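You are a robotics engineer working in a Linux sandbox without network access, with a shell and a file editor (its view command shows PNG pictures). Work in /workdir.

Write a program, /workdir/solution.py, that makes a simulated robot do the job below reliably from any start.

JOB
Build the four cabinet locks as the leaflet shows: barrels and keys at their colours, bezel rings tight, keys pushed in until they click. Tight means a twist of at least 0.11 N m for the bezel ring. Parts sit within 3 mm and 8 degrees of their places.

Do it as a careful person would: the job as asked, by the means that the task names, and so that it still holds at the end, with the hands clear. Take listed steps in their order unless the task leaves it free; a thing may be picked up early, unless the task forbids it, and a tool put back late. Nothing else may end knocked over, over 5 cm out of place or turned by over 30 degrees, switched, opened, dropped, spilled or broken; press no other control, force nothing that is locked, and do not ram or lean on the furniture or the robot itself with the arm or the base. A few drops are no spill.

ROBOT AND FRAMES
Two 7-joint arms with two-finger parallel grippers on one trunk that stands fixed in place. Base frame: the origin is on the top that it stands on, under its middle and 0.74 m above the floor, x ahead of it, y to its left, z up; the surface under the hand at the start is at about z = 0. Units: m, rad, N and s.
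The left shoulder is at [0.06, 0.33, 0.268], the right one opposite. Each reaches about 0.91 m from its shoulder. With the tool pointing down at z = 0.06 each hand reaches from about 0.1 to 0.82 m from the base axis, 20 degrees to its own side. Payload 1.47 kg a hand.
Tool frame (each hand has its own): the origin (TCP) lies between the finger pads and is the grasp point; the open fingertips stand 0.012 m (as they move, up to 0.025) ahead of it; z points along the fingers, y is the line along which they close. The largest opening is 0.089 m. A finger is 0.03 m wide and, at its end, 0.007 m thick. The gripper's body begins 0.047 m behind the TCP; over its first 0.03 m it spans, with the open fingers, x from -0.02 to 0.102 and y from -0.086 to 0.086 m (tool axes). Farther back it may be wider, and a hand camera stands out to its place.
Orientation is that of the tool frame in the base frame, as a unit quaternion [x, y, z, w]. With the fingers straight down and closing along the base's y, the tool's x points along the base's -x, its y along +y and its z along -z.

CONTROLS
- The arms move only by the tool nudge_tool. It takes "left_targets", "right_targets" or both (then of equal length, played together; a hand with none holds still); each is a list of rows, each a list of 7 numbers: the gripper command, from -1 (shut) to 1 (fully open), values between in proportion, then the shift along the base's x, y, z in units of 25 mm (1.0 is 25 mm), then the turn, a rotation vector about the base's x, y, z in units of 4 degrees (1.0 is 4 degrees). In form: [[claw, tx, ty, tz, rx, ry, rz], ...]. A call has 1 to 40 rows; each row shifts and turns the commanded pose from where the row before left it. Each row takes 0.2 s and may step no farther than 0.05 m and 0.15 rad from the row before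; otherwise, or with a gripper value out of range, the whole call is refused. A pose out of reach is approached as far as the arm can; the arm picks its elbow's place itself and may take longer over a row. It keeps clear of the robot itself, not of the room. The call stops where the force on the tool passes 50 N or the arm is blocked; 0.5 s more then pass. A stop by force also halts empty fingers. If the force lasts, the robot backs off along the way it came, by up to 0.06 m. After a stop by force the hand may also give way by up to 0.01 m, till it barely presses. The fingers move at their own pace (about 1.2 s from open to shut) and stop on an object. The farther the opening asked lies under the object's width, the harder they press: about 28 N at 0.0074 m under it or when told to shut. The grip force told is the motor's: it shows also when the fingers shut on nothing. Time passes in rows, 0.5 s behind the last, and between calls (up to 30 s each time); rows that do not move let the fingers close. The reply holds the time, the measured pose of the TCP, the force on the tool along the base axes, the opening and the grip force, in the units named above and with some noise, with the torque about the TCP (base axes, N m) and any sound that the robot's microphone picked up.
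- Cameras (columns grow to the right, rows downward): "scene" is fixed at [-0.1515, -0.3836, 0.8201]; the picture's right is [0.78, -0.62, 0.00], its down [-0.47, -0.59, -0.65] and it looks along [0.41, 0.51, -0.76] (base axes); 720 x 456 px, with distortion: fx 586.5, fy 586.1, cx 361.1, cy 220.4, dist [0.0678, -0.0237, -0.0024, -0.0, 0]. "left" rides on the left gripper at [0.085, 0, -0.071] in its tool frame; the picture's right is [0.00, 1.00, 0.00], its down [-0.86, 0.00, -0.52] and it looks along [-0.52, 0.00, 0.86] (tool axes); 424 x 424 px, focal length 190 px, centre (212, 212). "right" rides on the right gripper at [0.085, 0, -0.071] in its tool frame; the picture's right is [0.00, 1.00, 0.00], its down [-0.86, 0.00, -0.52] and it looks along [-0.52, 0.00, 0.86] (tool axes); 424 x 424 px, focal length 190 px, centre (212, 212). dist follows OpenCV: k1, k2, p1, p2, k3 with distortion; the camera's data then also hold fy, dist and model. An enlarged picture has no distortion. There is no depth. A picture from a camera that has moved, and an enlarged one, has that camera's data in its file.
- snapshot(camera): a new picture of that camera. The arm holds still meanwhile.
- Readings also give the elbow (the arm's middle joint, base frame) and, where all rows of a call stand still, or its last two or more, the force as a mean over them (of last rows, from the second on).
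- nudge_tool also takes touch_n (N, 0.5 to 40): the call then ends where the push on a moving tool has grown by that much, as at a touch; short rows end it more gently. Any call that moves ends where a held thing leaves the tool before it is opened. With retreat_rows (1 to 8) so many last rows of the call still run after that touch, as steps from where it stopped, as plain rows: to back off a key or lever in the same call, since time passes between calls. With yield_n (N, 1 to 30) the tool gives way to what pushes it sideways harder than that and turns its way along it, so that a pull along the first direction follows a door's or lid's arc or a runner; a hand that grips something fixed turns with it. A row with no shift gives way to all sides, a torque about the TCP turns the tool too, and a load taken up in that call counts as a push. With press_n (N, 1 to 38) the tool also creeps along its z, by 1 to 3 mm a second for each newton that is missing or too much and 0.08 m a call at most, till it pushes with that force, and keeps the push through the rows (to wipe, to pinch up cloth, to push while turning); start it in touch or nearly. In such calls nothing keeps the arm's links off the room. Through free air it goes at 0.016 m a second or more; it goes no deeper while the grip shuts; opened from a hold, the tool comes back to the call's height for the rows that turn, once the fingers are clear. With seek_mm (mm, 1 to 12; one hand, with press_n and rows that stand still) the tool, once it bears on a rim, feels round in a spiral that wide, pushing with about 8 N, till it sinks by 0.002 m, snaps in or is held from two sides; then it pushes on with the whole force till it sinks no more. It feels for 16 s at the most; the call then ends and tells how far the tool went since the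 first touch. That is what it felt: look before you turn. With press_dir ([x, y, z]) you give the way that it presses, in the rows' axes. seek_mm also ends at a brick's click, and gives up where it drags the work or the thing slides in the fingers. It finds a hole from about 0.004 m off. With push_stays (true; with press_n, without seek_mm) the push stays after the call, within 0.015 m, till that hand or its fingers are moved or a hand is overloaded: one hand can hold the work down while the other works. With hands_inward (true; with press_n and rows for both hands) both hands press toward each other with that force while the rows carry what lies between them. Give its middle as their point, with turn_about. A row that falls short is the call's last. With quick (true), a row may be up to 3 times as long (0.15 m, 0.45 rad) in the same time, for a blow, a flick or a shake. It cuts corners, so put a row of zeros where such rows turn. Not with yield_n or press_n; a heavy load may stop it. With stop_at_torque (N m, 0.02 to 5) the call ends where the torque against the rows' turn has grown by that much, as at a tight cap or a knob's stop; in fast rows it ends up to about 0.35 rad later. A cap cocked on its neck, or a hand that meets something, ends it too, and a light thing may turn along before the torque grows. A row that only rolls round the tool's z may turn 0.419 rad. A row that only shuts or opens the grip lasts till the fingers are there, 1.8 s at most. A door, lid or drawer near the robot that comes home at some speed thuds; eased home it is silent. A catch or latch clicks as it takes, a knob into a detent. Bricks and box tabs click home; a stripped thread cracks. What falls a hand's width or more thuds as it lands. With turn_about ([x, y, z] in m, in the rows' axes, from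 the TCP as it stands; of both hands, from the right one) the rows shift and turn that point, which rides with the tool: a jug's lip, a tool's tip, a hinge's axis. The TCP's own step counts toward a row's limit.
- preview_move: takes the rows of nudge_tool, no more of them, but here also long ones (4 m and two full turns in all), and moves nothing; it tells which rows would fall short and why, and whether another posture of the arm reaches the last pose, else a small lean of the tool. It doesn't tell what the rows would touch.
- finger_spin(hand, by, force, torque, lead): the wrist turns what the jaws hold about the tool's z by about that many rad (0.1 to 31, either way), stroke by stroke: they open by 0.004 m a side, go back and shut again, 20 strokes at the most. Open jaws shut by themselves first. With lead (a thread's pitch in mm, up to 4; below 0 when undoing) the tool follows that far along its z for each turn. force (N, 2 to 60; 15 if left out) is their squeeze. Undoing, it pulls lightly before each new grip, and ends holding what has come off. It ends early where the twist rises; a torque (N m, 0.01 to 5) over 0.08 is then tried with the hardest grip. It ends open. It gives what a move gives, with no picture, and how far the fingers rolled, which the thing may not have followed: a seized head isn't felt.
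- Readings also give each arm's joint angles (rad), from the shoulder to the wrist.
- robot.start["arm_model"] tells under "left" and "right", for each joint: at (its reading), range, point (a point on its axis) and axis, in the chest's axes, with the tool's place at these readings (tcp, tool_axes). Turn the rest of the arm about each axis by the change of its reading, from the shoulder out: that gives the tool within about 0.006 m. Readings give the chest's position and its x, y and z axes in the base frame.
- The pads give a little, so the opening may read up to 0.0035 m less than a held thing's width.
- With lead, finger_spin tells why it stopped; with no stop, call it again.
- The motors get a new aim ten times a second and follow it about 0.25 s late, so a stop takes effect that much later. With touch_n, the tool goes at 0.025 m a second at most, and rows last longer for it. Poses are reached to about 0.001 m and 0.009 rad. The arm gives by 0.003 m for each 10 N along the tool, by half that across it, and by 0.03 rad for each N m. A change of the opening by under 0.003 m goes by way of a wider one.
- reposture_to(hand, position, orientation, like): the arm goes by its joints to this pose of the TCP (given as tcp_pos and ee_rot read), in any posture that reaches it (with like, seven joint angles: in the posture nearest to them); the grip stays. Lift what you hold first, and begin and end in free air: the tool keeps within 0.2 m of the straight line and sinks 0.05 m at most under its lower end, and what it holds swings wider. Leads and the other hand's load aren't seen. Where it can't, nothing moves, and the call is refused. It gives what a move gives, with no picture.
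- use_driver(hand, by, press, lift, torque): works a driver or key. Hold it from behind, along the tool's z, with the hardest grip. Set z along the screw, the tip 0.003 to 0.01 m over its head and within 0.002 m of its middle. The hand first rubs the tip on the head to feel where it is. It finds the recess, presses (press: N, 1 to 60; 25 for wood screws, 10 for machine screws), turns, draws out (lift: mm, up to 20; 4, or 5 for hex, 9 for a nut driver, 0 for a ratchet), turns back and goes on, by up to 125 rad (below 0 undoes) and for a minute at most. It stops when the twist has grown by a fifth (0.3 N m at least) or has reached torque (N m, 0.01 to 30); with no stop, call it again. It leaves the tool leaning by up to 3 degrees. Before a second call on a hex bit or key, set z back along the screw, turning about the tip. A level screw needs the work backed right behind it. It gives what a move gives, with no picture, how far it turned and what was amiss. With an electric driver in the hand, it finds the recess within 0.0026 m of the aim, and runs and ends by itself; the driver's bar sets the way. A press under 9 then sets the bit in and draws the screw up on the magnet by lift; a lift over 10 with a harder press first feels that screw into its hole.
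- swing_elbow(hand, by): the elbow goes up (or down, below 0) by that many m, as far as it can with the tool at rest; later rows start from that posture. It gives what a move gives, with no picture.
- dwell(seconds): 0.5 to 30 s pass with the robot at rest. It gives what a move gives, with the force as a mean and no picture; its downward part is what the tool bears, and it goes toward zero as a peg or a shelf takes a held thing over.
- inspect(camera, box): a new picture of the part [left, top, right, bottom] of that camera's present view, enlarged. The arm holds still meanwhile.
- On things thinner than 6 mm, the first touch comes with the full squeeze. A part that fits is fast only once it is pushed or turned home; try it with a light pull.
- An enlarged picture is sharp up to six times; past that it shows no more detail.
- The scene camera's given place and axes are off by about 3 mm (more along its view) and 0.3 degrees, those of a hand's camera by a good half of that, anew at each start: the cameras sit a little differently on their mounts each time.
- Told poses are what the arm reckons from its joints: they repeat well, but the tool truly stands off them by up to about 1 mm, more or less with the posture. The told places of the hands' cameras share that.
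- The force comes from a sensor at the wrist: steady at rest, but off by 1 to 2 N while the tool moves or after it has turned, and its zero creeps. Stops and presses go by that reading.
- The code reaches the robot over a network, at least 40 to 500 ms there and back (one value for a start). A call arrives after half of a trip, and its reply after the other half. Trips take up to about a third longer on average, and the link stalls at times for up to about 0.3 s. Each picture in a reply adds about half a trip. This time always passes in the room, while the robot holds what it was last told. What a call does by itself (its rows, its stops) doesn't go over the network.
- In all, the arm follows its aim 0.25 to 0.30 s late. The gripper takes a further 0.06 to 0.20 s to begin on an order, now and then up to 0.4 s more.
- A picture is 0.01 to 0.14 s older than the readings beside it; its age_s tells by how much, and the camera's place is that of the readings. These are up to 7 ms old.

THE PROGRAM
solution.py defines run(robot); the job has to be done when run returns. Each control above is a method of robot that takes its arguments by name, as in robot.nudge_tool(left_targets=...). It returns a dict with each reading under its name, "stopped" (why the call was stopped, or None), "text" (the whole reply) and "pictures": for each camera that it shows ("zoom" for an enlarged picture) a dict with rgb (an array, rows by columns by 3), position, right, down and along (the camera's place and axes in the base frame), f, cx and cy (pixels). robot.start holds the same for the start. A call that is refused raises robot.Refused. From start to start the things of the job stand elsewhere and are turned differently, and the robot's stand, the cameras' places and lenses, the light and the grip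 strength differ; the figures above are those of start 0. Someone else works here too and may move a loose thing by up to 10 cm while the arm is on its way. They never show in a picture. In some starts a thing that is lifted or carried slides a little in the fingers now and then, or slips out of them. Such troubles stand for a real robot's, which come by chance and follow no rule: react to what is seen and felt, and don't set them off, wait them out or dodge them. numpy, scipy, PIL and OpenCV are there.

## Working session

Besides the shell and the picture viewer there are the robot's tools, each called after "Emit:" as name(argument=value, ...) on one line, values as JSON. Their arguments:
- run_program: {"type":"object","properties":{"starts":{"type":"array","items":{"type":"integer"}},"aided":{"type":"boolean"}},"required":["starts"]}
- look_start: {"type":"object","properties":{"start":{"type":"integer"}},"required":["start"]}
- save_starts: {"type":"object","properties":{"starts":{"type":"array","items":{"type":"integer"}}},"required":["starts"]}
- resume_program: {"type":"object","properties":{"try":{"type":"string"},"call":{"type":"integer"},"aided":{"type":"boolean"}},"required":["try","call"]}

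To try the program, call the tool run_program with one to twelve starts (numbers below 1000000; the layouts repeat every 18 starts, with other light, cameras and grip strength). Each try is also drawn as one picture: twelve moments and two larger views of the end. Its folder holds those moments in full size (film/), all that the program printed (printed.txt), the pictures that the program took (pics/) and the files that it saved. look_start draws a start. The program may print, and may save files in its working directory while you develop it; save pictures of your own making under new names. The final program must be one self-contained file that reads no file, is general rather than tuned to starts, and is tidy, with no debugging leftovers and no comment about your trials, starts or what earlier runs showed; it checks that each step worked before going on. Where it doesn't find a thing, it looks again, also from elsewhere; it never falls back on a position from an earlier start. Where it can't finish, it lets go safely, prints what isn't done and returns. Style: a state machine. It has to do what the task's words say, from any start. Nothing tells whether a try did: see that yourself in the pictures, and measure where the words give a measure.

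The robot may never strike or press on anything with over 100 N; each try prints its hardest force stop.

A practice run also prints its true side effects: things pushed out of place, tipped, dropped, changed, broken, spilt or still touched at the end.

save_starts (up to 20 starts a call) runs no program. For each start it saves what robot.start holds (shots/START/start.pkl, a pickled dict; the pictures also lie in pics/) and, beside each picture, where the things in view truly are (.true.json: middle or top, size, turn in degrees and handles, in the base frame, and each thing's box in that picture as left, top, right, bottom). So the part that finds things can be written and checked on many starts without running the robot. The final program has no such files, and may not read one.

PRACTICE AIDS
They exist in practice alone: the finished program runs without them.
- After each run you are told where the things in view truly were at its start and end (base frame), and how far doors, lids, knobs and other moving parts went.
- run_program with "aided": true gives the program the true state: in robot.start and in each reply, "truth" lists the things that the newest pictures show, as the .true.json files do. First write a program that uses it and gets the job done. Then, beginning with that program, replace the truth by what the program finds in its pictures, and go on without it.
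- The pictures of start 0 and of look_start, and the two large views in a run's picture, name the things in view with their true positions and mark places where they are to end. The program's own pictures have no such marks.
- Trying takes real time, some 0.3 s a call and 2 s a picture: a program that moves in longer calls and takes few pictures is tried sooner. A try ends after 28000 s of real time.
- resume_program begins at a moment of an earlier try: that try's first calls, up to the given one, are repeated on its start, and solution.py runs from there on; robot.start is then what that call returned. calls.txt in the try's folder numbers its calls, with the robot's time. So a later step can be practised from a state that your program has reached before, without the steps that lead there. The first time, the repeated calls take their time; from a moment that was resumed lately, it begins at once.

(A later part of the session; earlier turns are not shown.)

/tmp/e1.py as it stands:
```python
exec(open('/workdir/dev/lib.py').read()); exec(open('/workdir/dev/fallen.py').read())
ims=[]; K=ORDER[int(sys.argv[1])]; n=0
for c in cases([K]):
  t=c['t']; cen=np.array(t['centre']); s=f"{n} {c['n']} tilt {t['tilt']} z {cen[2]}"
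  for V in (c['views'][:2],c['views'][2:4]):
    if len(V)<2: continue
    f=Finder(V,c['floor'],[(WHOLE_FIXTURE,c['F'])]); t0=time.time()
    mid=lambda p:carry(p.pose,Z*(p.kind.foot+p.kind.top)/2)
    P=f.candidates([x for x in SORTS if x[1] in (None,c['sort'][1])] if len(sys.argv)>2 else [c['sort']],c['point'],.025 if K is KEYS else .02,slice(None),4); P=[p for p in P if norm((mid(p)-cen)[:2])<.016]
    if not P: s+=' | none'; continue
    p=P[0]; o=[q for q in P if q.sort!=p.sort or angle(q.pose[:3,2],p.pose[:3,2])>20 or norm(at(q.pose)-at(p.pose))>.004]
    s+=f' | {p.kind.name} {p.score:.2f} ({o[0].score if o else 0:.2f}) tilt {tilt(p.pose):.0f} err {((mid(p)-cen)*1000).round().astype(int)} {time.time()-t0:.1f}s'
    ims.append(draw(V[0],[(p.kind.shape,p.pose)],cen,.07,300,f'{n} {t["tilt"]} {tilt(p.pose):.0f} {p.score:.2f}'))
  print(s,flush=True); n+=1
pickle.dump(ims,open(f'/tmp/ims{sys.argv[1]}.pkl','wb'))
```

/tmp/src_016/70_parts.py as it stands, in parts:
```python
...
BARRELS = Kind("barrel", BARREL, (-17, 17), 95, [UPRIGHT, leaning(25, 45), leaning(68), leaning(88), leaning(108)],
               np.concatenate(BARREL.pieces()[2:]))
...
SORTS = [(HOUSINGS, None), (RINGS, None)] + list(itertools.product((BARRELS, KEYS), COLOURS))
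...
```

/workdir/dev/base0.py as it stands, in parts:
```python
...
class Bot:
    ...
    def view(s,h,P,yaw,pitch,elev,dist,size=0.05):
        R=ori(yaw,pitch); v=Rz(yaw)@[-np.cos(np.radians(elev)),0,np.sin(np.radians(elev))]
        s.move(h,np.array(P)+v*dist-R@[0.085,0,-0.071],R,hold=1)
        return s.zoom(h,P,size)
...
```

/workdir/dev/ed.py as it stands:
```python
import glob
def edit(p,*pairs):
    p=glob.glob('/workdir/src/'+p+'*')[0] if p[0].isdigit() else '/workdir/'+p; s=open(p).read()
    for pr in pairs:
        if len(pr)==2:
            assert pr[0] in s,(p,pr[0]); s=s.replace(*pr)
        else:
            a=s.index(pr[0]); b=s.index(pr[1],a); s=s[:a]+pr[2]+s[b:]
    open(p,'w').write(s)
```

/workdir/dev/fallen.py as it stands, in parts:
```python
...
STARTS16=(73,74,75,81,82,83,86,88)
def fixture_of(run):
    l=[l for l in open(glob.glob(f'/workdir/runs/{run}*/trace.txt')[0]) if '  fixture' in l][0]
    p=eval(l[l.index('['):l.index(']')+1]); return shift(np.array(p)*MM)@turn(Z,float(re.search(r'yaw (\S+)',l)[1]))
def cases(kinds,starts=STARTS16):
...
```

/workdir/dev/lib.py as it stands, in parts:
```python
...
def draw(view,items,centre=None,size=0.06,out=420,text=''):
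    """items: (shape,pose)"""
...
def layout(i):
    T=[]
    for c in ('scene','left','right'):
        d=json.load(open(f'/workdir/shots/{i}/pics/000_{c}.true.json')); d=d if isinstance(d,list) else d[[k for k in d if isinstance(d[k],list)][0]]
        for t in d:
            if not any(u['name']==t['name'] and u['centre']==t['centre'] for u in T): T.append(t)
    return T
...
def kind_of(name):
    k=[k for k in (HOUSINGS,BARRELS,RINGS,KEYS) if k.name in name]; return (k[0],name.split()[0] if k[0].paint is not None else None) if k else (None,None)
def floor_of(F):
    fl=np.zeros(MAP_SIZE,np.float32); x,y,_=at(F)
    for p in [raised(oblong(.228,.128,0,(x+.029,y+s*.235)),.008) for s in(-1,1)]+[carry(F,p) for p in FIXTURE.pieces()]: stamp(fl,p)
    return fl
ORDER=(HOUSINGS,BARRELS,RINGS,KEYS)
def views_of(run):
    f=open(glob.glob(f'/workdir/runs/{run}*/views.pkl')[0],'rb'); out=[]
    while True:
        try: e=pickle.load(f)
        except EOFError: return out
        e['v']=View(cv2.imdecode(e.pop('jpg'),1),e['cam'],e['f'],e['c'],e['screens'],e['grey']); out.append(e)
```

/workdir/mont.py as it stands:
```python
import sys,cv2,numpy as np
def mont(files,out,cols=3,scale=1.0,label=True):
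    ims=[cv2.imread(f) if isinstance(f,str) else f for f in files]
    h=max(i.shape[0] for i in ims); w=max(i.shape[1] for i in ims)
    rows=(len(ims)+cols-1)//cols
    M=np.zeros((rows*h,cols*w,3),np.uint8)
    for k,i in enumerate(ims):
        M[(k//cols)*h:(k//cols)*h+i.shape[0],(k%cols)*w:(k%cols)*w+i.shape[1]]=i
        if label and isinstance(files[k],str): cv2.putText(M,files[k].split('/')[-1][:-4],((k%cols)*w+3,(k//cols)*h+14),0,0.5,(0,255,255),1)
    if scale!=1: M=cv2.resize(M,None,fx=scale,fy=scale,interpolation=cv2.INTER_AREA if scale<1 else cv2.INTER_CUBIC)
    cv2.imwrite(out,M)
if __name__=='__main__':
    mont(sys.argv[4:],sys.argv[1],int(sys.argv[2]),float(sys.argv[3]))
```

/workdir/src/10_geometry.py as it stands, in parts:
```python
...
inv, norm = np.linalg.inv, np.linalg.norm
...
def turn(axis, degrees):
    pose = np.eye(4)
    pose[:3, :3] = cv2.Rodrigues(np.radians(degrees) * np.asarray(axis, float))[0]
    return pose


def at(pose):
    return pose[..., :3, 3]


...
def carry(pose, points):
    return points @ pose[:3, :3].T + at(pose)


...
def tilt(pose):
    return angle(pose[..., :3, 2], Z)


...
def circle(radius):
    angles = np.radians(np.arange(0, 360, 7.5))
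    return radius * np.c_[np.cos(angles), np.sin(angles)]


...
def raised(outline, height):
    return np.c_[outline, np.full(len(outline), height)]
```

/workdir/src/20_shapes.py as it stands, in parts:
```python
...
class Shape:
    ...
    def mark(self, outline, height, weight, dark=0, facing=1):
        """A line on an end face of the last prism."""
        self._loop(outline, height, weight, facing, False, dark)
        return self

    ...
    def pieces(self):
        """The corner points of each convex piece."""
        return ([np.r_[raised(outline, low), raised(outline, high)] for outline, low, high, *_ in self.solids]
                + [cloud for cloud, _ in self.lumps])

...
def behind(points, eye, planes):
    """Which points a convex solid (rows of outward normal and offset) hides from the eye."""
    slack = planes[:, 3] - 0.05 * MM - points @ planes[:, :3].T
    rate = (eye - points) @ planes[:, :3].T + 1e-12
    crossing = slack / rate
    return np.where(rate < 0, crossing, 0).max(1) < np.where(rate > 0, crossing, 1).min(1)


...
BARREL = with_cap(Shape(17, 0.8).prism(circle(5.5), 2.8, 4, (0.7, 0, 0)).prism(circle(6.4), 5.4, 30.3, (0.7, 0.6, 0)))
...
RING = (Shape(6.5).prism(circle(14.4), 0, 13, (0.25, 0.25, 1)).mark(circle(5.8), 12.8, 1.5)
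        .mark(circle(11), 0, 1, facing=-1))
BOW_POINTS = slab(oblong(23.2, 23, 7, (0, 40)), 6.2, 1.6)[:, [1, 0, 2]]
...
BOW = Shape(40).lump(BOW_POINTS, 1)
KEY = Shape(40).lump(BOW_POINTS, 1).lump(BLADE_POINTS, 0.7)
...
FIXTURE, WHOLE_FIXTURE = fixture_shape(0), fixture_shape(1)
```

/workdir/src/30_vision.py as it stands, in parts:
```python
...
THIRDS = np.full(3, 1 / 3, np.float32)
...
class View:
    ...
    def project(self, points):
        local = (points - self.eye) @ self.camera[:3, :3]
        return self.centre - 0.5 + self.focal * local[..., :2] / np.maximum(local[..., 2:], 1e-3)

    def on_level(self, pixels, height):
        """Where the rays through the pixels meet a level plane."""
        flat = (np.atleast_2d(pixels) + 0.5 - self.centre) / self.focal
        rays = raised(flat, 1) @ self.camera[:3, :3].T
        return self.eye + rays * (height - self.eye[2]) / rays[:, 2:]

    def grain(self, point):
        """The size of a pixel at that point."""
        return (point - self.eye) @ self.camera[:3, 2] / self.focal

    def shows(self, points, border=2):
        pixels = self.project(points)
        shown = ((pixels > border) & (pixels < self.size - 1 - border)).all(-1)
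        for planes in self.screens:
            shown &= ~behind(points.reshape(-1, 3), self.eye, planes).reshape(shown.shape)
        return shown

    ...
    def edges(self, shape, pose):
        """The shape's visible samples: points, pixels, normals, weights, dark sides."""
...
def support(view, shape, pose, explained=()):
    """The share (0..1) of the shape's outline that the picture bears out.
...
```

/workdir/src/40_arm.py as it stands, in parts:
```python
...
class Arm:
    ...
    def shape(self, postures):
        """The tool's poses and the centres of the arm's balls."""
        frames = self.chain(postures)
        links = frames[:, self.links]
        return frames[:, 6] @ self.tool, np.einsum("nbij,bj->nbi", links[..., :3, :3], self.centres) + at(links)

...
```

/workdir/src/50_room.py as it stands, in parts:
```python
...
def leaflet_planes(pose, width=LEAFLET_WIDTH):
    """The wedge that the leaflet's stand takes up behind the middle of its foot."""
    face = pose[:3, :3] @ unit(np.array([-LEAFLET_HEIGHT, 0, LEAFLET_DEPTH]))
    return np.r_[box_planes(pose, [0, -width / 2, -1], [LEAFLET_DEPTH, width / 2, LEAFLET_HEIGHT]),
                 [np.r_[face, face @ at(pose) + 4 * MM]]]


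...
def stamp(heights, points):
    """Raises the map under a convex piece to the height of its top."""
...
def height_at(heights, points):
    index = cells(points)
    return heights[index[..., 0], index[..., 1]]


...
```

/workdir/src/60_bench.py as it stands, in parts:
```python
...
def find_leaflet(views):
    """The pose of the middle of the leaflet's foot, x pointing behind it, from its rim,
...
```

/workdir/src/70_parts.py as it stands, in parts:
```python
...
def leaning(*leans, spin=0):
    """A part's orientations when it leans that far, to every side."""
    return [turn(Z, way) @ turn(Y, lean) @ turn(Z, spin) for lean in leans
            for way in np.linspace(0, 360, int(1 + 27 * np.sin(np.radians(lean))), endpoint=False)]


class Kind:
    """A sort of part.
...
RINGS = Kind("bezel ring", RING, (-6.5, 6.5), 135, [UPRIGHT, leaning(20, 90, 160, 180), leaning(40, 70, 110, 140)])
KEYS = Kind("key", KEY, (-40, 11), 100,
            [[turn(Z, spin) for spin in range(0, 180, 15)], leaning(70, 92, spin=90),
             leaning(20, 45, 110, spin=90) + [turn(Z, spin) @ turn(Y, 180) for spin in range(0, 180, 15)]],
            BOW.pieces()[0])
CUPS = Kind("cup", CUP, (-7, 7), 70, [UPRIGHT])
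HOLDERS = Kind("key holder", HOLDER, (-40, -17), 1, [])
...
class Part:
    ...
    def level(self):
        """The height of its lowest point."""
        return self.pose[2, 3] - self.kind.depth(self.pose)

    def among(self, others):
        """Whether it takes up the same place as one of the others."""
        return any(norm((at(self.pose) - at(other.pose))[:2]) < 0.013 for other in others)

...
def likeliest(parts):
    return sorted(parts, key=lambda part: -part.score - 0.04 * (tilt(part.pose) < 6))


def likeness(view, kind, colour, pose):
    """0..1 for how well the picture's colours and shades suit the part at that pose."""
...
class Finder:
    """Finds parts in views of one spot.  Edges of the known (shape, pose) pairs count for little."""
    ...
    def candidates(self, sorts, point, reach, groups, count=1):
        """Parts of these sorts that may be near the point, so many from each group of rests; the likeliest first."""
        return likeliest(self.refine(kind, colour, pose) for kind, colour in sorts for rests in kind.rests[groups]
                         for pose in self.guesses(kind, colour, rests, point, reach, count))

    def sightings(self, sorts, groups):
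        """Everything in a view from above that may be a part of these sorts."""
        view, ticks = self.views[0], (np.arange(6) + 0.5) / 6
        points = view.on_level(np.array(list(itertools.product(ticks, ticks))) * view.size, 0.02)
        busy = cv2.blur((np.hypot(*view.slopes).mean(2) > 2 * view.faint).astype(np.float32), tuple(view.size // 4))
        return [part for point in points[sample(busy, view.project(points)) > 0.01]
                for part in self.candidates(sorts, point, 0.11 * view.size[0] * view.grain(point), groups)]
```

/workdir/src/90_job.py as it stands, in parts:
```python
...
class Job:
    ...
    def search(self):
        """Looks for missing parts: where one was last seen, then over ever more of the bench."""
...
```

View /tmp/m.png

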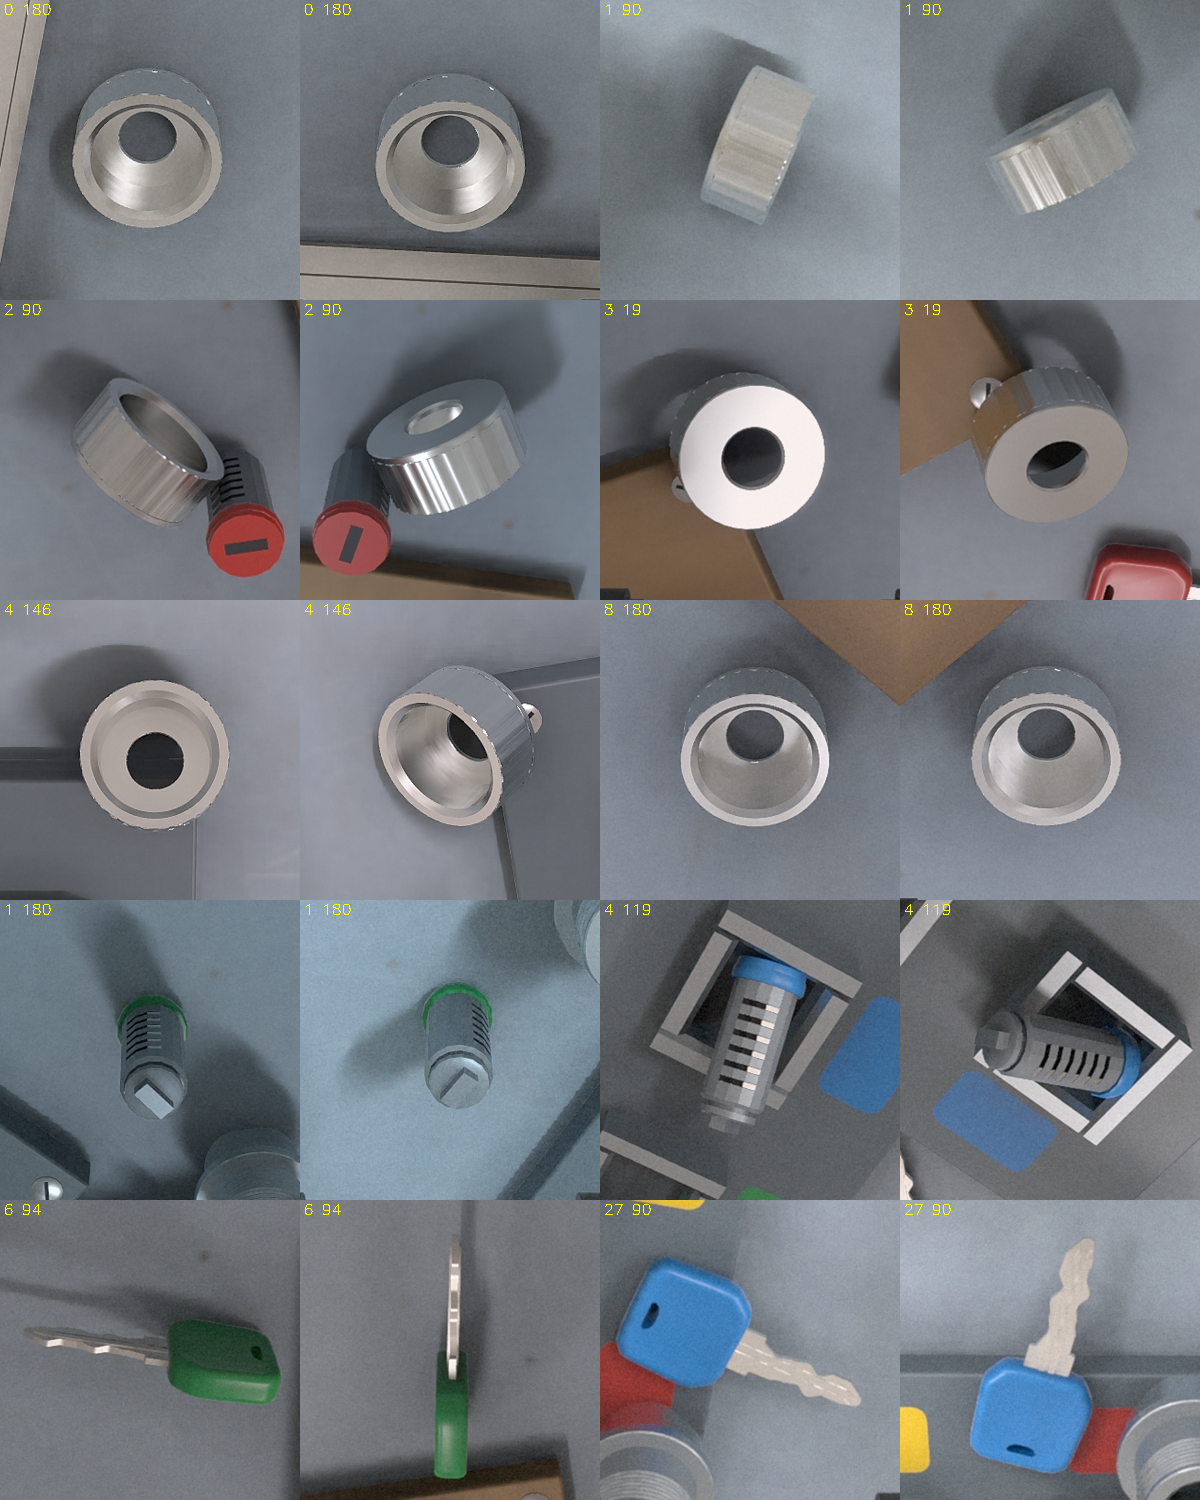

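```bash
cd /workdir && cat > /tmp/p.py <<'E'
exec(open('/workdir/dev/ed.py').read())
edit('20',(".mark(circle(11), 0, 1, facing=-1))",".mark(circle(12.2), 0, 1, facing=-1).mark(circle(10.9), 1.2, 0.5, facing=-1))"))
edit('70',('''leaning(70, 92, spin=90),
             leaning(20, 45, 110, spin=90) + [turn(Z, spin) @ turn(Y, 180) for spin in range(0, 180, 15)]],''',
'''leaning(92) + leaning(92, spin=90),
             leaning(20, 45, 70, 108, spin=90) + leaning(92, spin=60) + leaning(92, spin=120)],'''))
E
python /tmp/p.py; (timeout 550 python /tmp/e1.py 2 a > /tmp/o2 &  timeout 550 python /tmp/e1.py 3 > /tmp/o3; wait); cat /tmp/o2| cut -c1-150; grep -v "tilt 90 z 0.003\|tilt 90 z 0.011" /tmp/o3
```

```text
0 73 tilt 180 z 0.007 | bezel ring 0.75 (0.64) tilt 179 err [1 0 2] 5.6s | bezel ring 0.80 (0.65) tilt 179 err [-1  0  2] 5.6s
1 74 tilt 90 z 0.015 | bezel ring 0.53 (0.35) tilt 91 err [ 1 -2  1] 5.3s | bezel ring 0.44 (0.35) tilt 90 err [ 1 -1  2] 4.7s
2 75 tilt 90 z 0.014 | bezel ring 0.64 (0.53) tilt 90 err [0 0 1] 5.2s | bezel ring 0.55 (0.44) tilt 90 err [-1  2  2] 5.1s
3 75 tilt 19 z 0.011 | bezel ring 0.89 (0.39) tilt 19 err [1 1 1] 5.7s | bezel ring 0.87 (0.27) tilt 18 err [0 1 0] 6.1s
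4 81 tilt 146 z 0.013 | bezel ring 0.63 (0.43) tilt 152 err [-1 -1  2] 5.4s | bezel ring 0.77 (0.58) tilt 146 err [-1 -1  2] 4.9s
5 82 tilt 90 z 0.015 | bezel ring 0.45 (0.43) tilt 90 err [ 1 -1  1] 4.1s | bezel ring 0.63 (0.52) tilt 91 err [1 0 1] 4.7s
6 82 tilt 180 z 0.007 | bezel ring 0.70 (0.61) tilt 179 err [ 1 -1  2] 5.3s | bezel ring 0.75 (0.63) tilt 178 err [ 2 -1  2] 6.0s
7 86 tilt 97 z 0.03 | bezel ring 0.51 (0.32) tilt 96 err [ 1 -1  1] 6.2s | bezel ring 0.47 (0.41) tilt 97 err [1 0 2] 6.4s
8 86 tilt 180 z 0.007 | bezel ring 0.78 (0.63) tilt 179 err [1 0 2] 6.6s | bezel ring 0.75 (0.62) tilt 179 err [ 1 -1  2] 6.2s
9 86 tilt 17 z 0.011 | bezel ring 0.80 (0.33) tilt 16 err [1 0 1] 6.5s | bezel ring 0.78 (0.27) tilt 17 err [0 0 1] 5.9s
10 88 tilt 180 z 0.017 | bezel ring 0.80 (0.58) tilt 179 err [0 2 2] 7.0s | bezel ring 0.47 (0.50) tilt 6 err [ 1  2 -1] 6.5s
11 88 tilt 20 z 0.011 | bezel ring 0.91 (0.43) tilt 19 err [0 0 2] 6.0s | bezel ring 0.85 (0.28) tilt 19 err [-1  1  1] 6.1s
1 73 tilt 97 z 0.016 | key 0.53 (0.00) tilt 96 err [-1 -1 -1] 3.0s | key 0.40 (0.00) tilt 94 err [-1  2  1] 3.0s
4 74 tilt 94 z 0.02 | key 0.51 (0.30) tilt 94 err [0 0 1] 3.1s | key 0.53 (0.31) tilt 81 err [2 3 1] 2.8s
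5 74 tilt 104 z 0.009 | key 0.47 (0.00) tilt 98 err [ 3  0 -2] 2.7s | key 0.55 (0.00) tilt 101 err [ 2  1 -1] 3.3s
6 74 tilt 94 z 0.012 | key 0.62 (0.19) tilt 97 err [0 0 1] 2.5s | key 0.63 (0.22) tilt 93 err [ 0 -1  0] 2.7s
13 81 tilt 94 z 0.012 | key 0.60 (0.30) tilt 95 err [-3  0  0] 3.8s | key 0.72 (0.00) tilt 91 err [-1  0  0] 3.3s
14 81 tilt 180 z 0.033 | key 0.48 (0.48) tilt 88 err [ -3 -14 -14] 3.1s | key 0.54 (0.51) tilt 90 err [ -3 -14 -13] 3.2s
17 82 tilt 99 z 0.024 | key 0.57 (0.25) tilt 103 err [ 2 -1  2] 4.0s | key 0.62 (0.26) tilt 98 err [1 0 1] 3.8s
18 82 tilt 94 z 0.02 | key 0.56 (0.19) tilt 92 err [0 0 0] 3.1s | key 0.57 (0.00) tilt 92 err [ 1 -1  0] 3.1s
19 82 tilt 94 z 0.012 | key 0.57 (0.26) tilt 93 err [1 0 1] 3.9s | key 0.63 (0.00) tilt 92 err [1 0 2] 3.8s
20 83 tilt 180 z 0.035 | key 0.49 (0.47) tilt 87 err [-10 -10 -14] 3.8s | key 0.50 (0.48) tilt 90 err [-10 -11 -13] 3.8s
23 83 tilt 97 z 0.014 | key 0.59 (0.21) tilt 92 err [ 0  1 -1] 3.1s | key 0.68 (0.25) tilt 94 err [ 1  1 -1] 3.3s
26 86 tilt 101 z 0.008 | key 0.49 (0.00) tilt 104 err [1 0 1] 3.3s | key 0.53 (0.00) tilt 97 err [ 1  1 -1] 3.5s
27 86 tilt 90 z 0.013 | key 0.48 (0.00) tilt 93 err [0 1 1] 3.7s | key 0.24 (0.20) tilt 93 err [ 1 -1  1] 3.5s
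28 88 tilt 90 z 0.013 | key 0.53 (0.00) tilt 92 err [-1  2  0] 3.7s | key 0.51 (0.00) tilt 92 err [1 1 1] 3.5s
29 88 tilt 94 z 0.012 | key 0.45 (0.26) tilt 92 err [1 1 1] 3.4s | key 0.56 (0.33) tilt 91 err [0 1 0] 4.1s
```

```bash
cd /workdir && cat > /tmp/p.py <<'E'
exec(open('/workdir/dev/ed.py').read())
edit('70',('KEYS = Kind(','CUPS = Kind','''SPINS = [turn(Z, spin) for spin in range(0, 180, 15)]
KEYS = Kind("key", KEY, (-40, 11), 100,
            [SPINS, leaning(92) + leaning(92, spin=90),
             leaning(20, 45, 70, 108, spin=90) + leaning(92, spin=60) + leaning(92, spin=120)
             + [spun @ turn(Y, 180) for spun in SPINS]], BOW.pieces()[0])
'''),
('''    def sightings(self, sorts, groups):''','''    def sightings(self, sorts, group):'''),
('''        view, ticks = self.views[0], (np.arange(6) + 0.5) / 6
''','''        view, count = self.views[0], 4 if group else 6
        ticks = (np.arange(count) + 0.5) / count
'''),
('''tuple(view.size // 4))''','''tuple(view.size * 3 // 2 // count))'''),
('''self.candidates(sorts, point, 0.11 * view.size[0] * view.grain(point), groups)]''','''self.candidates(sorts, point, 0.6 * view.size[0] / count * view.grain(point), slice(group, group + 1))]'''))
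E
python /tmp/p.py; cat > /tmp/e4.py <<'E'
exec(open('/workdir/dev/lib.py').read()); exec(open('/workdir/dev/fallen.py').read())
K=ORDER[int(sys.argv[1])]
for n in eval(sys.argv[2]):
    run=f'016_start{n}'; E=[e for e in views_of(run) if e['tag']=='over']; F=fixture_of(run); fl=floor_of(F); T=[]
    for e in E: T+=[t for t in e['truth'] if t not in T and kind_of(t['name'])[0]]
    t0=time.time(); S=likeliest(p for e in E for p in Finder([e['v']],fl,[(WHOLE_FIXTURE,F)]).sightings([s for s in SORTS if s[0] is K],1))
    mid=lambda p:carry(p.pose,Z*(p.kind.foot+p.kind.top)/2); d=lambda p,t:norm((mid(p)-t['centre'])[:2])
    print(n,f'{time.time()-t0:.0f}s','true',[(t['tilt'],round(float(max([p.score for p in S if d(p,t)<.015 and p.sort==kind_of(t['name'])],default=0)),2)) for t in T if kind_of(t['name'])[0] is K and t['tilt']>4 and t['centre'][2]>0])
    Fp=[]
    for p in S:
        if all(d(p,t)>.025 for t in T) and not p.among(Fp): Fp.append(p)
    print('   false',[(round(float(p.score),2),(at(p.pose)[:2]*100).round().astype(int).tolist()) for p in Fp[:8]],flush=True)
E
(timeout 570 python /tmp/e4.py 0 "(73,74,75,81)" > /tmp/o2 &  timeout 570 python /tmp/e4.py 0 "(82,83,86,88)" > /tmp/o3; wait); cat /tmp/o2 /tmp/o3
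```

```text
73 92s true [(100, 0.0), (126, 0.0)]
   false [(0.52, [-2, -3]), (0.51, [30, -20]), (0.49, [55, -24]), (0.48, [43, 39]), (0.47, [-4, 1]), (0.47, [56, 1]), (0.47, [42, -2]), (0.47, [23, 39])]
74 87s true [(72, 0.63), (100, 0.0), (100, 0.58)]
   false [(0.52, [-3, -1]), (0.51, [53, 0]), (0.49, [50, 20]), (0.48, [49, 12]), (0.47, [26, -15]), (0.46, [48, 24]), (0.45, [39, 33]), (0.45, [37, -15])]
75 99s true [(100, 0.74), (77, 0.68), (100, 0.64), (100, 0.42)]
   false [(0.56, [-2, -1]), (0.55, [41, -15]), (0.52, [25, -15]), (0.52, [55, 8]), (0.48, [21, 23]), (0.47, [-4, 1]), (0.46, [56, 8]), (0.44, [56, -8])]
81 90s true [(93, 0.0), (73, 0.62), (100, 0.0)]
   false [(0.57, [58, -23]), (0.54, [-2, -1]), (0.53, [41, -26]), (0.52, [48, -10]), (0.51, [22, 39]), (0.49, [51, -18]), (0.49, [56, -33]), (0.49, [36, -22])]
82 94s true [(100, 0.43), (100, 0.55), (76, 0.0)]
   false [(0.53, [41, -26]), (0.52, [42, -23]), (0.51, [-3, 1]), (0.48, [55, -13]), (0.48, [2, -2]), (0.47, [11, -28]), (0.46, [53, 1]), (0.46, [16, -45])]
83 97s true [(67, 0.62), (100, 0.61), (111, 0.0), (100, 0.43)]
   false [(0.52, [41, -21]), (0.5, [61, 1]), (0.5, [-4, 1]), (0.49, [54, 11]), (0.48, [25, -17]), (0.48, [1, -1]), (0.47, [38, -17]), (0.47, [62, 7])]
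86 88s true [(100, 0.0), (100, 0.6)]
   false [(0.55, [1, -1]), (0.52, [30, -30]), (0.5, [56, -3]), (0.49, [-3, 1]), (0.47, [3, 19]), (0.46, [55, 19]), (0.45, [25, -30]), (0.45, [52, -23])]
88 89s true [(130, 0.38), (100, 0.61)]
   false [(0.55, [30, -25]), (0.52, [26, -22]), (0.51, [-3, 1]), (0.5, [51, -33]), (0.49, [42, 39]), (0.49, [51, -25]), (0.48, [52, -11]), (0.47, [-1, -3])]
```

```bash
cd /workdir && cat > /tmp/e5.py <<'E'
exec(open('/workdir/dev/lib.py').read()); exec(open('/workdir/dev/fallen.py').read())
E=[e for e in views_of('016_start74') if e['tag']=='over']
print(E[0]['v'].size)
mont([draw(E[k]['v'],[],None,0,424) for k in (1,3,4,6,7,10)],'/tmp/m.png',3)
E
timeout 500 python /tmp/e5.py
```

```text
[424 424]
```

View /tmp/m.png

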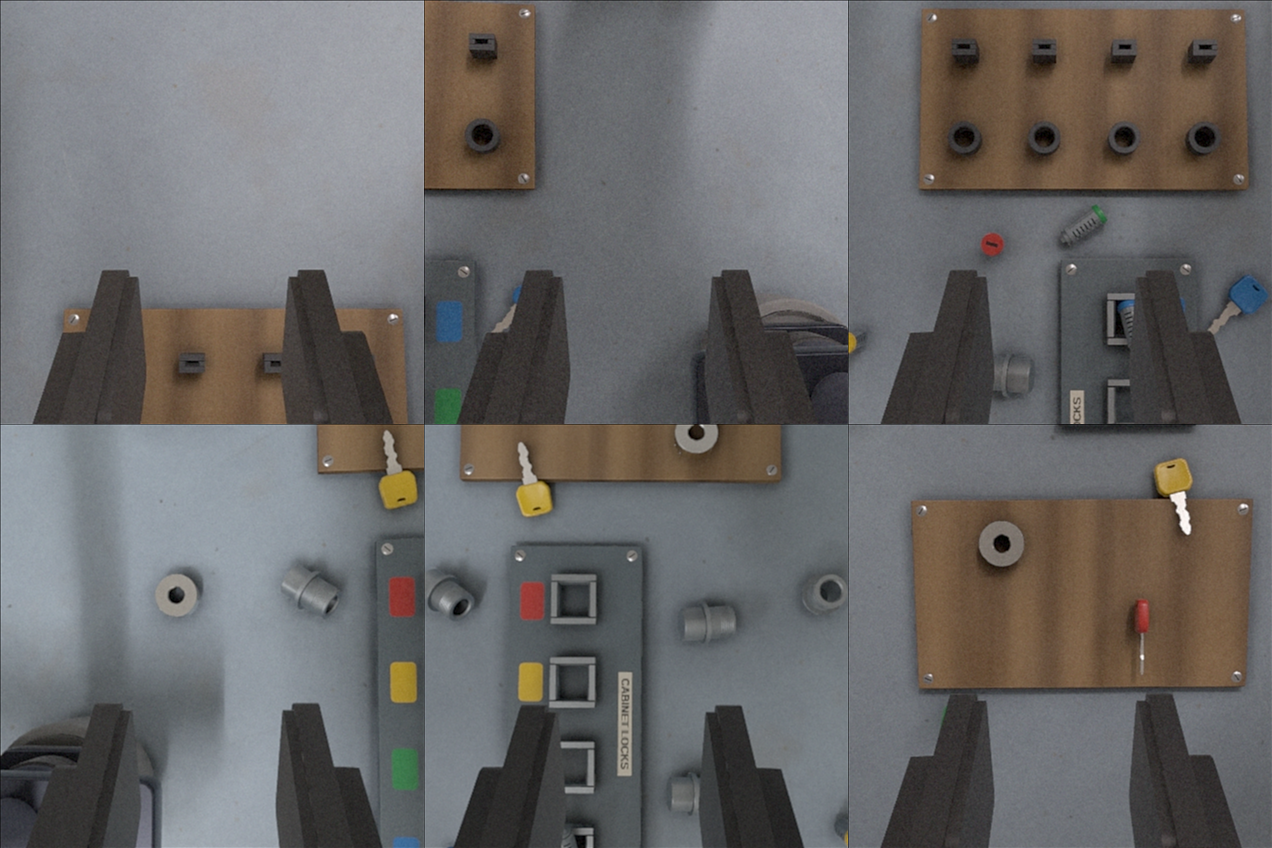

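```bash
cd /workdir && cat > /tmp/p.py <<'E'
exec(open('/workdir/dev/ed.py').read())
s=open('/workdir/src/70_parts.py').read()
s=s[:s.index('    def sightings')]+'''    def busy_spots(self, screen):
        """Where a view from above has unexplained edges that run in several directions, but not behind the screen."""
        view = self.views[0]
        du, dv = view.slopes
        ground = view.on_level(np.indices(view.size).T.reshape(-1, 2), 0.015)
        free = (height_at(self.floor, ground) < 0.04) & ~behind(ground, view.eye, screen)
        free = free.reshape(du.shape[:2]).astype(np.uint8)
        free[tuple(np.round(self.explained[0][:, 1::-1]).astype(int).T)] = 0
        power = (du * du + dv * dv) @ THIRDS
        weight = cv2.erode(free, np.ones((5, 5), np.uint8)) * (power > view.faint ** 2) / (power + 2 * view.faint ** 2)
        uu, uv, vv = (cv2.GaussianBlur(weight * (product @ THIRDS), (0, 0), 10) for product in (du * du, du * dv, dv * dv))
        busy = uu + vv - np.hypot(uu - vv, 2 * uv)
        return ground[((busy > 0.025) & (busy == cv2.dilate(busy, np.ones((27, 27), np.uint8)))).ravel()]


'''
open('/workdir/src/70_parts.py','w').write(s)
E
python /tmp/p.py; cat > /tmp/e6.py <<'E'
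exec(open('/workdir/dev/lib.py').read()); exec(open('/workdir/dev/fallen.py').read())
for run in [f'016_start{n}' for n in STARTS16]:
  for tag in ('survey','over'):
    E=[e for e in views_of(run) if e['tag']==tag][:12]; F=fixture_of(run); fl=floor_of(F); T=[]
    stamp(fl,raised(circle(.046),.09)); [stamp(fl,raised(circle(.084)+[.06,s*.33],.045)) for s in(1,-1)]
    lf=leaflet_planes(find_leaflet([e['v'] for e in E])); t0=time.time(); n=0; D=[]; fa=0
    for e in E:
        v=e['v']; S=Finder([v],fl,[(WHOLE_FIXTURE,F)]).busy_spots(lf); S=S[v.shows(S)]; n+=len(S); used=np.zeros(len(S),bool)
        for t in e['truth']:
            k=kind_of(t['name'])[0]; c=np.array(t['centre'])
            if not k or c[2]<0: continue
            d=norm(v.project(S)-v.project(c),axis=1)*.72; used|=d<25
            if v.shows(c+raised(circle(.022),0)).all(): D.append((round(d.min(initial=99)),t['name'][-7:],t['tilt']))
        fa+=(~used).sum()
    print(run,tag,f'{time.time()-t0:.1f}s spots',n,'false',fa,'worst',sorted(D)[-4:])
E
timeout 500 python /tmp/e6.py
```

```text
016_start73 survey 0.7s spots 202 false 173 worst [(12, 'een key', 1), (12, 'red key', 1), (13, 'low key', 1), (31, 'housing', 0)]
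016_start73 over 0.7s spots 224 false 182 worst [(11, ' barrel', 88), (13, 'housing', 100), (18, ' barrel', 88), (19, ' barrel', 88)]
016_start74 survey 0.8s spots 221 false 180 worst [(12, 'een key', 1), (12, 'lue key', 1), (13, 'low key', 1), (18, 'een key', 1)]
016_start74 over 0.7s spots 208 false 170 worst [(12, 'housing', 100), (14, ' barrel', 0), (21, 'lue key', 90), (27, 'een key', 94)]
016_start75 survey 0.7s spots 260 false 214 worst [(11, 'red key', 1), (14, ' barrel', 0), (17, 'housing', 0), (29, 'lue key', 1)]
016_start75 over 0.7s spots 250 false 205 worst [(18, 'housing', 77), (19, 'housing', 100), (21, 'low key', 90), (30, ' barrel', 0)]
016_start81 survey 0.7s spots 230 false 192 worst [(16, 'housing', 73), (17, 'housing', 0), (18, ' barrel', 0), (23, 'el ring', 0)]
016_start81 over 0.7s spots 242 false 194 worst [(16, 'el ring', 146), (17, 'lue key', 90), (20, 'housing', 93), (23, 'housing', 0)]
016_start82 survey 0.6s spots 222 false 189 worst [(11, 'red key', 1), (12, 'een key', 1), (12, 'low key', 1), (13, 'housing', 0)]
016_start82 over 0.7s spots 231 false 185 worst [(17, ' barrel', 0), (19, 'housing', 100), (24, 'een key', 94), (37, 'housing', 76)]
016_start83 survey 0.9s spots 229 false 186 worst [(12, 'een key', 1), (14, 'low key', 1), (19, ' barrel', 0), (36, ' barrel', 0)]
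016_start83 over 0.8s spots 243 false 197 worst [(20, ' barrel', 0), (24, 'low key', 90), (24, 'low key', 90), (26, 'low key', 90)]
016_start86 survey 0.8s spots 210 false 181 worst [(13, 'el ring', 17), (13, 'red key', 1), (14, 'housing', 0), (21, 'lue key', 1)]
016_start86 over 0.8s spots 213 false 168 worst [(15, 'housing', 100), (16, 'housing', 100), (19, 'housing', 100), (21, 'housing', 100)]
016_start88 survey 0.7s spots 220 false 178 worst [(13, 'low key', 1), (17, ' barrel', 0), (17, 'housing', 0), (20, 'el ring', 0)]
016_start88 over 0.6s spots 230 false 180 worst [(19, 'lue key', 90), (22, ' barrel', 88), (25, ' barrel', 88), (30, ' barrel', 88)]
```

```bash
cd /workdir && cat > /tmp/p.py <<'E'
exec(open('/workdir/dev/ed.py').read())
edit('70',('''        return ground[((busy > 0.025) & (busy == cv2.dilate(busy, np.ones((27, 27), np.uint8)))).ravel()]
''','''        self.busy = busy.copy()
        spots = []
        while busy.max() > THR:
            u, v = cv2.minMaxLoc(busy)[3]
            spots.append(ground[v * view.size[0] + u])
            cv2.rectangle(busy, (u - 30, v - 30), (u + 30, v + 30), 0, -1)
        return spots
'''))
E
python /tmp/p.py; sed -i 's/S=Finder(\[v\],fl,\[(WHOLE_FIXTURE,F)\]).busy_spots(lf); S=S\[v.shows(S)\]/THR=.06; f=Finder([v],fl,[(WHOLE_FIXTURE,F)]); S=np.reshape(f.busy_spots(lf),(-1,3))/; s/D.append((round(d.min(initial=99))/D.append((-round(float(sample(f.busy,v.project(c[None]+.015*Z*(k is KEYS and t["tilt"]<5)))[0]),2)/' /tmp/e6.py; timeout 500 python /tmp/e6.py
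```

```text
016_start73 survey 0.8s spots 467 false 398 worst [(-0.25, 'lue key', 1), (-0.24, 'low key', 1), (-0.24, 'red key', 1), (-0.16, 'housing', 0)]
016_start73 over 0.8s spots 436 false 348 worst [(-0.29, 'een key', 90), (-0.25, 'low key', 97), (-0.23, ' barrel', 88), (-0.19, 'red key', 90)]
016_start74 survey 0.9s spots 421 false 334 worst [(-0.29, 'lue key', 1), (-0.29, 'red key', 1), (-0.27, 'housing', 100), (-0.25, 'een key', 1)]
016_start74 over 0.9s spots 398 false 326 worst [(-0.18, 'housing', 100), (-0.13, 'lue key', 90), (-0.08, ' barrel', 0), (-0.08, 'een key', 94)]
016_start75 survey 0.8s spots 391 false 288 worst [(-0.13, ' barrel', 0), (-0.03, ' barrel', 0), (-0.03, 'housing', 0), (-0.01, 'lue key', 1)]
016_start75 over 0.8s spots 392 false 302 worst [(-0.08, 'housing', 100), (-0.06, 'een key', 90), (-0.02, 'low key', 90), (-0.02, 'low key', 90)]
016_start81 survey 1.0s spots 388 false 292 worst [(-0.34, 'red key', 1), (-0.07, 'el ring', 0), (-0.07, 'housing', 0), (-0.02, ' barrel', 0)]
016_start81 over 0.8s spots 390 false 299 worst [(-0.06, 'el ring', 146), (-0.03, 'housing', 0), (-0.03, 'lue key', 90), (-0.01, 'housing', 93)]
016_start82 survey 0.9s spots 402 false 319 worst [(-0.32, 'housing', 0), (-0.32, 'lue key', 1), (-0.3, 'een key', 1), (-0.3, 'red key', 1)]
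016_start82 over 0.9s spots 422 false 321 worst [(-0.17, ' barrel', 88), (-0.14, 'low key', 99), (-0.12, 'housing', 0), (-0.04, 'housing', 76)]
016_start83 survey 0.9s spots 364 false 261 worst [(-0.2, 'een key', 1), (-0.2, 'red key', 1), (-0.13, ' barrel', 0), (-0.01, ' barrel', 0)]
016_start83 over 0.7s spots 392 false 293 worst [(-0.26, 'lue key', 97), (-0.22, ' barrel', 88), (-0.19, 'een key', 90), (-0.01, ' barrel', 0)]
016_start86 survey 0.7s spots 443 false 362 worst [(-0.27, ' barrel', 0), (-0.23, 'een key', 1), (-0.16, 'el ring', 0), (-0.08, 'lue key', 1)]
016_start86 over 0.7s spots 472 false 367 worst [(-0.21, 'housing', 100), (-0.19, ' barrel', 88), (-0.18, 'el ring', 0), (-0.06, 'housing', 100)]
016_start88 survey 0.7s spots 360 false 259 worst [(-0.31, 'lue key', 1), (-0.3, 'red key', 1), (-0.11, 'housing', 0), (-0.07, 'el ring', 0)]
016_start88 over 0.9s spots 379 false 269 worst [(-0.18, ' barrel', 88), (-0.12, ' barrel', 88), (-0.04, ' barrel', 88), (-0.03, ' barrel', 88)]
```

```bash
cd /workdir && cat > /tmp/p.py <<'E'
exec(open('/workdir/dev/ed.py').read())
edit('70',('''        self.busy = busy.copy()
''',''),('THR:','0.13:'))
E
python /tmp/p.py; cat > /tmp/e7.py <<'E'
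exec(open('/workdir/dev/lib.py').read()); exec(open('/workdir/dev/fallen.py').read())
mid=lambda p:carry(p.pose,Z*(p.kind.foot+p.kind.top)/2)
for n in eval(sys.argv[1]):
    run=f'013_start{n}'; E=[e for e in views_of(run) if e['tag']=='survey'][24:]; F=fixture_of(run); fl=floor_of(F); T=[t for t in layout(n%18) if kind_of(t['name'])[0]]
    ends=[int(re.search(r'#(\d+)',l)[1]) for l in open(f'runs/{run}/trace.txt') if 'examined' in l]; good=collections.defaultdict(list)
    for a,b in zip([0]+ends,ends):
        G=[e for e in E if a<e['n']<=b]
        if not G: continue
        pt=G[0]['point']; t=min(T,key=lambda t:norm((t['centre']-pt)[:2])); true=norm((t['centre']-pt)[:2])<.02
        f=Finder([e['v'] for e in G],fl,[(WHOLE_FIXTURE,F)])
        if true and t['tilt']<4:
            p=[p for p in f.candidates(SORTS,pt,.02,slice(1)) if norm((mid(p)-t['centre'])[:2])<.015][0]
            good[p.kind.name].append(round(float(p.score),2))
            if p.sort!=kind_of(t['name']) or norm(mid(p)-t['centre'])>.004: print('BAD',n,t,p,mid(p))
        else:
            P=f.candidates(SORTS,pt,.02,slice(None),3)
            print(n,(pt*100).round(),len(G),(t['name'],t['tilt']) if true else 'false',P and (str(P[0]),round(float(P[0].score),2),round(tilt(P[0].pose)),round(P[0].level()*1000)),flush=True)
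    print(n,{k:(min(v),max(v)) for k,v in good.items()})
E
(timeout 570 python /tmp/e7.py "(72,74,76,77)" > /tmp/o2 &  timeout 570 python /tmp/e7.py "(79,80,81,84,87)" > /tmp/o3; wait); cat /tmp/o2 /tmp/o3
```

```text
72 [35. 15.  1.] 2 ('bezel ring', 27) ('bezel ring', 0.9, 27, 1)
72 {'bezel ring': (0.87, 0.9), 'housing': (0.77, 0.84), 'barrel': (0.71, 0.79), 'key': (0.56, 0.6)}
74 [-0. -3.  2.] 1 false ('bezel ring', 0.41, 98, 0)
74 [33.  0.  1.] 2 ('lock housing', 100) ('housing', 0.58, 100, 1)
74 {'bezel ring': (0.86, 0.88), 'barrel': (0.61, 0.7), 'housing': (0.74, 0.8), 'key': (0.55, 0.59)}
76 [20. 21.  1.] 2 ('bezel ring', 21) ('bezel ring', 0.91, 20, 1)
76 [ 46. -23.   1.] 2 ('green barrel', 88) ('green barrel', 0.65, 86, 0)
76 {'bezel ring': (0.9, 0.93), 'barrel': (0.68, 0.77), 'housing': (0.79, 0.82), 'key': (0.58, 0.63)}
77 {'bezel ring': (0.85, 0.9), 'barrel': (0.72, 0.77), 'housing': (0.76, 0.79), 'key': (0.56, 0.59)}
79 [21. 20.  1.] 2 ('bezel ring', 20) ('bezel ring', 0.9, 19, 1)
79 [ 51. -26.   4.] 2 false ('bezel ring', 0.31, 46, -3)
79 {'bezel ring': (0.89, 0.93), 'housing': (0.75, 0.86), 'barrel': (0.73, 0.79), 'key': (0.62, 0.65)}
80 [38. 22.  1.] 2 ('bezel ring', 27) ('bezel ring', 0.94, 27, 1)
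80 {'bezel ring': (0.91, 0.93), 'housing': (0.76, 0.85), 'key': (0.59, 0.61), 'barrel': (0.75, 0.78)}
81 [26.  9.  2.] 2 ('lock housing', 73) ('housing', 0.62, 73, 0)
81 [-1. -3.  2.] 2 false ('bezel ring', 0.41, 68, 2)
81 [ 41. -22.   2.] 2 false ('bezel ring', 0.25, 87, 7)
81 [ 3. -3.  2.] 2 false ('bezel ring', 0.25, 86, -2)
81 [ 22. -24.   2.] 2 false ('bezel ring', 0.22, 5, 8)
81 [ -7. -16.   1.] 1 false ('bezel ring', 0.39, 63, 0)
81 [ 30. -22.   2.] 2 false ('bezel ring', 0.36, 96, 11)
81 [42. 39.  1.] 1 false []
81 {'bezel ring': (0.87, 0.93), 'housing': (0.82, 0.84), 'barrel': (0.79, 0.79), 'key': (0.58, 0.6)}
84 [ 32. -15.   1.] 2 ('blue barrel', 88) ('blue barrel', 0.38, 81, -2)
84 {'bezel ring': (0.88, 0.9), 'housing': (0.77, 0.82), 'barrel': (0.74, 0.76), 'key': (0.56, 0.62)}
87 [15. 18.  1.] 2 ('bezel ring', 17) ('bezel ring', 0.8, 17, 1)
87 [38. 31.  1.] 2 ('bezel ring', 26) ('bezel ring', 0.85, 25, 1)
87 {'bezel ring': (0.84, 0.92), 'barrel': (0.64, 0.74), 'housing': (0.75, 0.81), 'key': (0.59, 0.63)}
```

```bash
cd /workdir && cat > /tmp/e8.py <<'E'
exec(open('/workdir/dev/lib.py').read()); exec(open('/workdir/dev/fallen.py').read())
run='013_start84'; E=[e for e in views_of(run) if e['tag']=='survey'][24:]; F=fixture_of(run); fl=floor_of(F)
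t=[t for t in layout(12) if t['name']=='blue barrel'][0]; cen=np.array(t['centre']); print(t)
C=[dict(views=[e['v'] for e in E if norm(e['point']-cen)<.02],floor=fl,F=F,sort=(BARRELS,'blue'),t=t)]
B=list(cases([BARRELS],(75,88))); C+=[dict(B[0],views=B[0]['views'][:2]),dict(B[3],views=B[3]['views'][2:]),dict(B[1],views=B[1]['views'][:2])]
ims=[]
for c in C:
    cen=np.array(c['t']['centre']); f=Finder(c['views'],c['floor'],[(WHOLE_FIXTURE,c['F'])]); P=f.candidates([c['sort']],cen,.02,slice(None),3)
    print([(round(float(p.score),2),round(tilt(p.pose))) for p in P[:6]],[(round(support(v,BARREL,P[0].pose),2),round(likeness(v,*c['sort'],P[0].pose),2),v.edges(BARREL,P[0].pose)[3].sum().round()) for v in c['views']])
    ims+=[draw(v,[(BARREL,P[0].pose)],cen,.05,320) for v in c['views']]
mont(ims,'/tmp/m.png',4)
E
timeout 500 python /tmp/e8.py
```

```text
{'name': 'blue barrel', 'centre': [0.318, -0.152, 0.007], 'size': [0.014, 0.015, 0.034], 'yaw': 0.0, 'tilt': 88, 'foot_top_z': [-0.001, 0.015], 'box': [393, 198, 413, 209]}
[(0.4, 85), (0.39, 75), (0.38, 71)] [(0.4, 1.0, np.float64(84.0)), (0.45, 1.0, np.float64(98.0))]
[(0.56, 80), (0.53, 84), (0.34, 71)] [(0.6, 1.0, np.float64(84.0)), (0.57, 1.0, np.float64(84.0))]
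[(0.47, 85), (0.45, 77), (0.37, 84)] [(0.65, 1.0, np.float64(97.0)), (0.44, 1.0, np.float64(85.0))]
[(0.69, 86), (0.69, 86), (0.4, 100), (0.36, 121), (0.35, 123), (0.29, 131)] [(0.61, 1.0, np.float64(94.0)), (0.66, 1.0, np.float64(95.0))]
```

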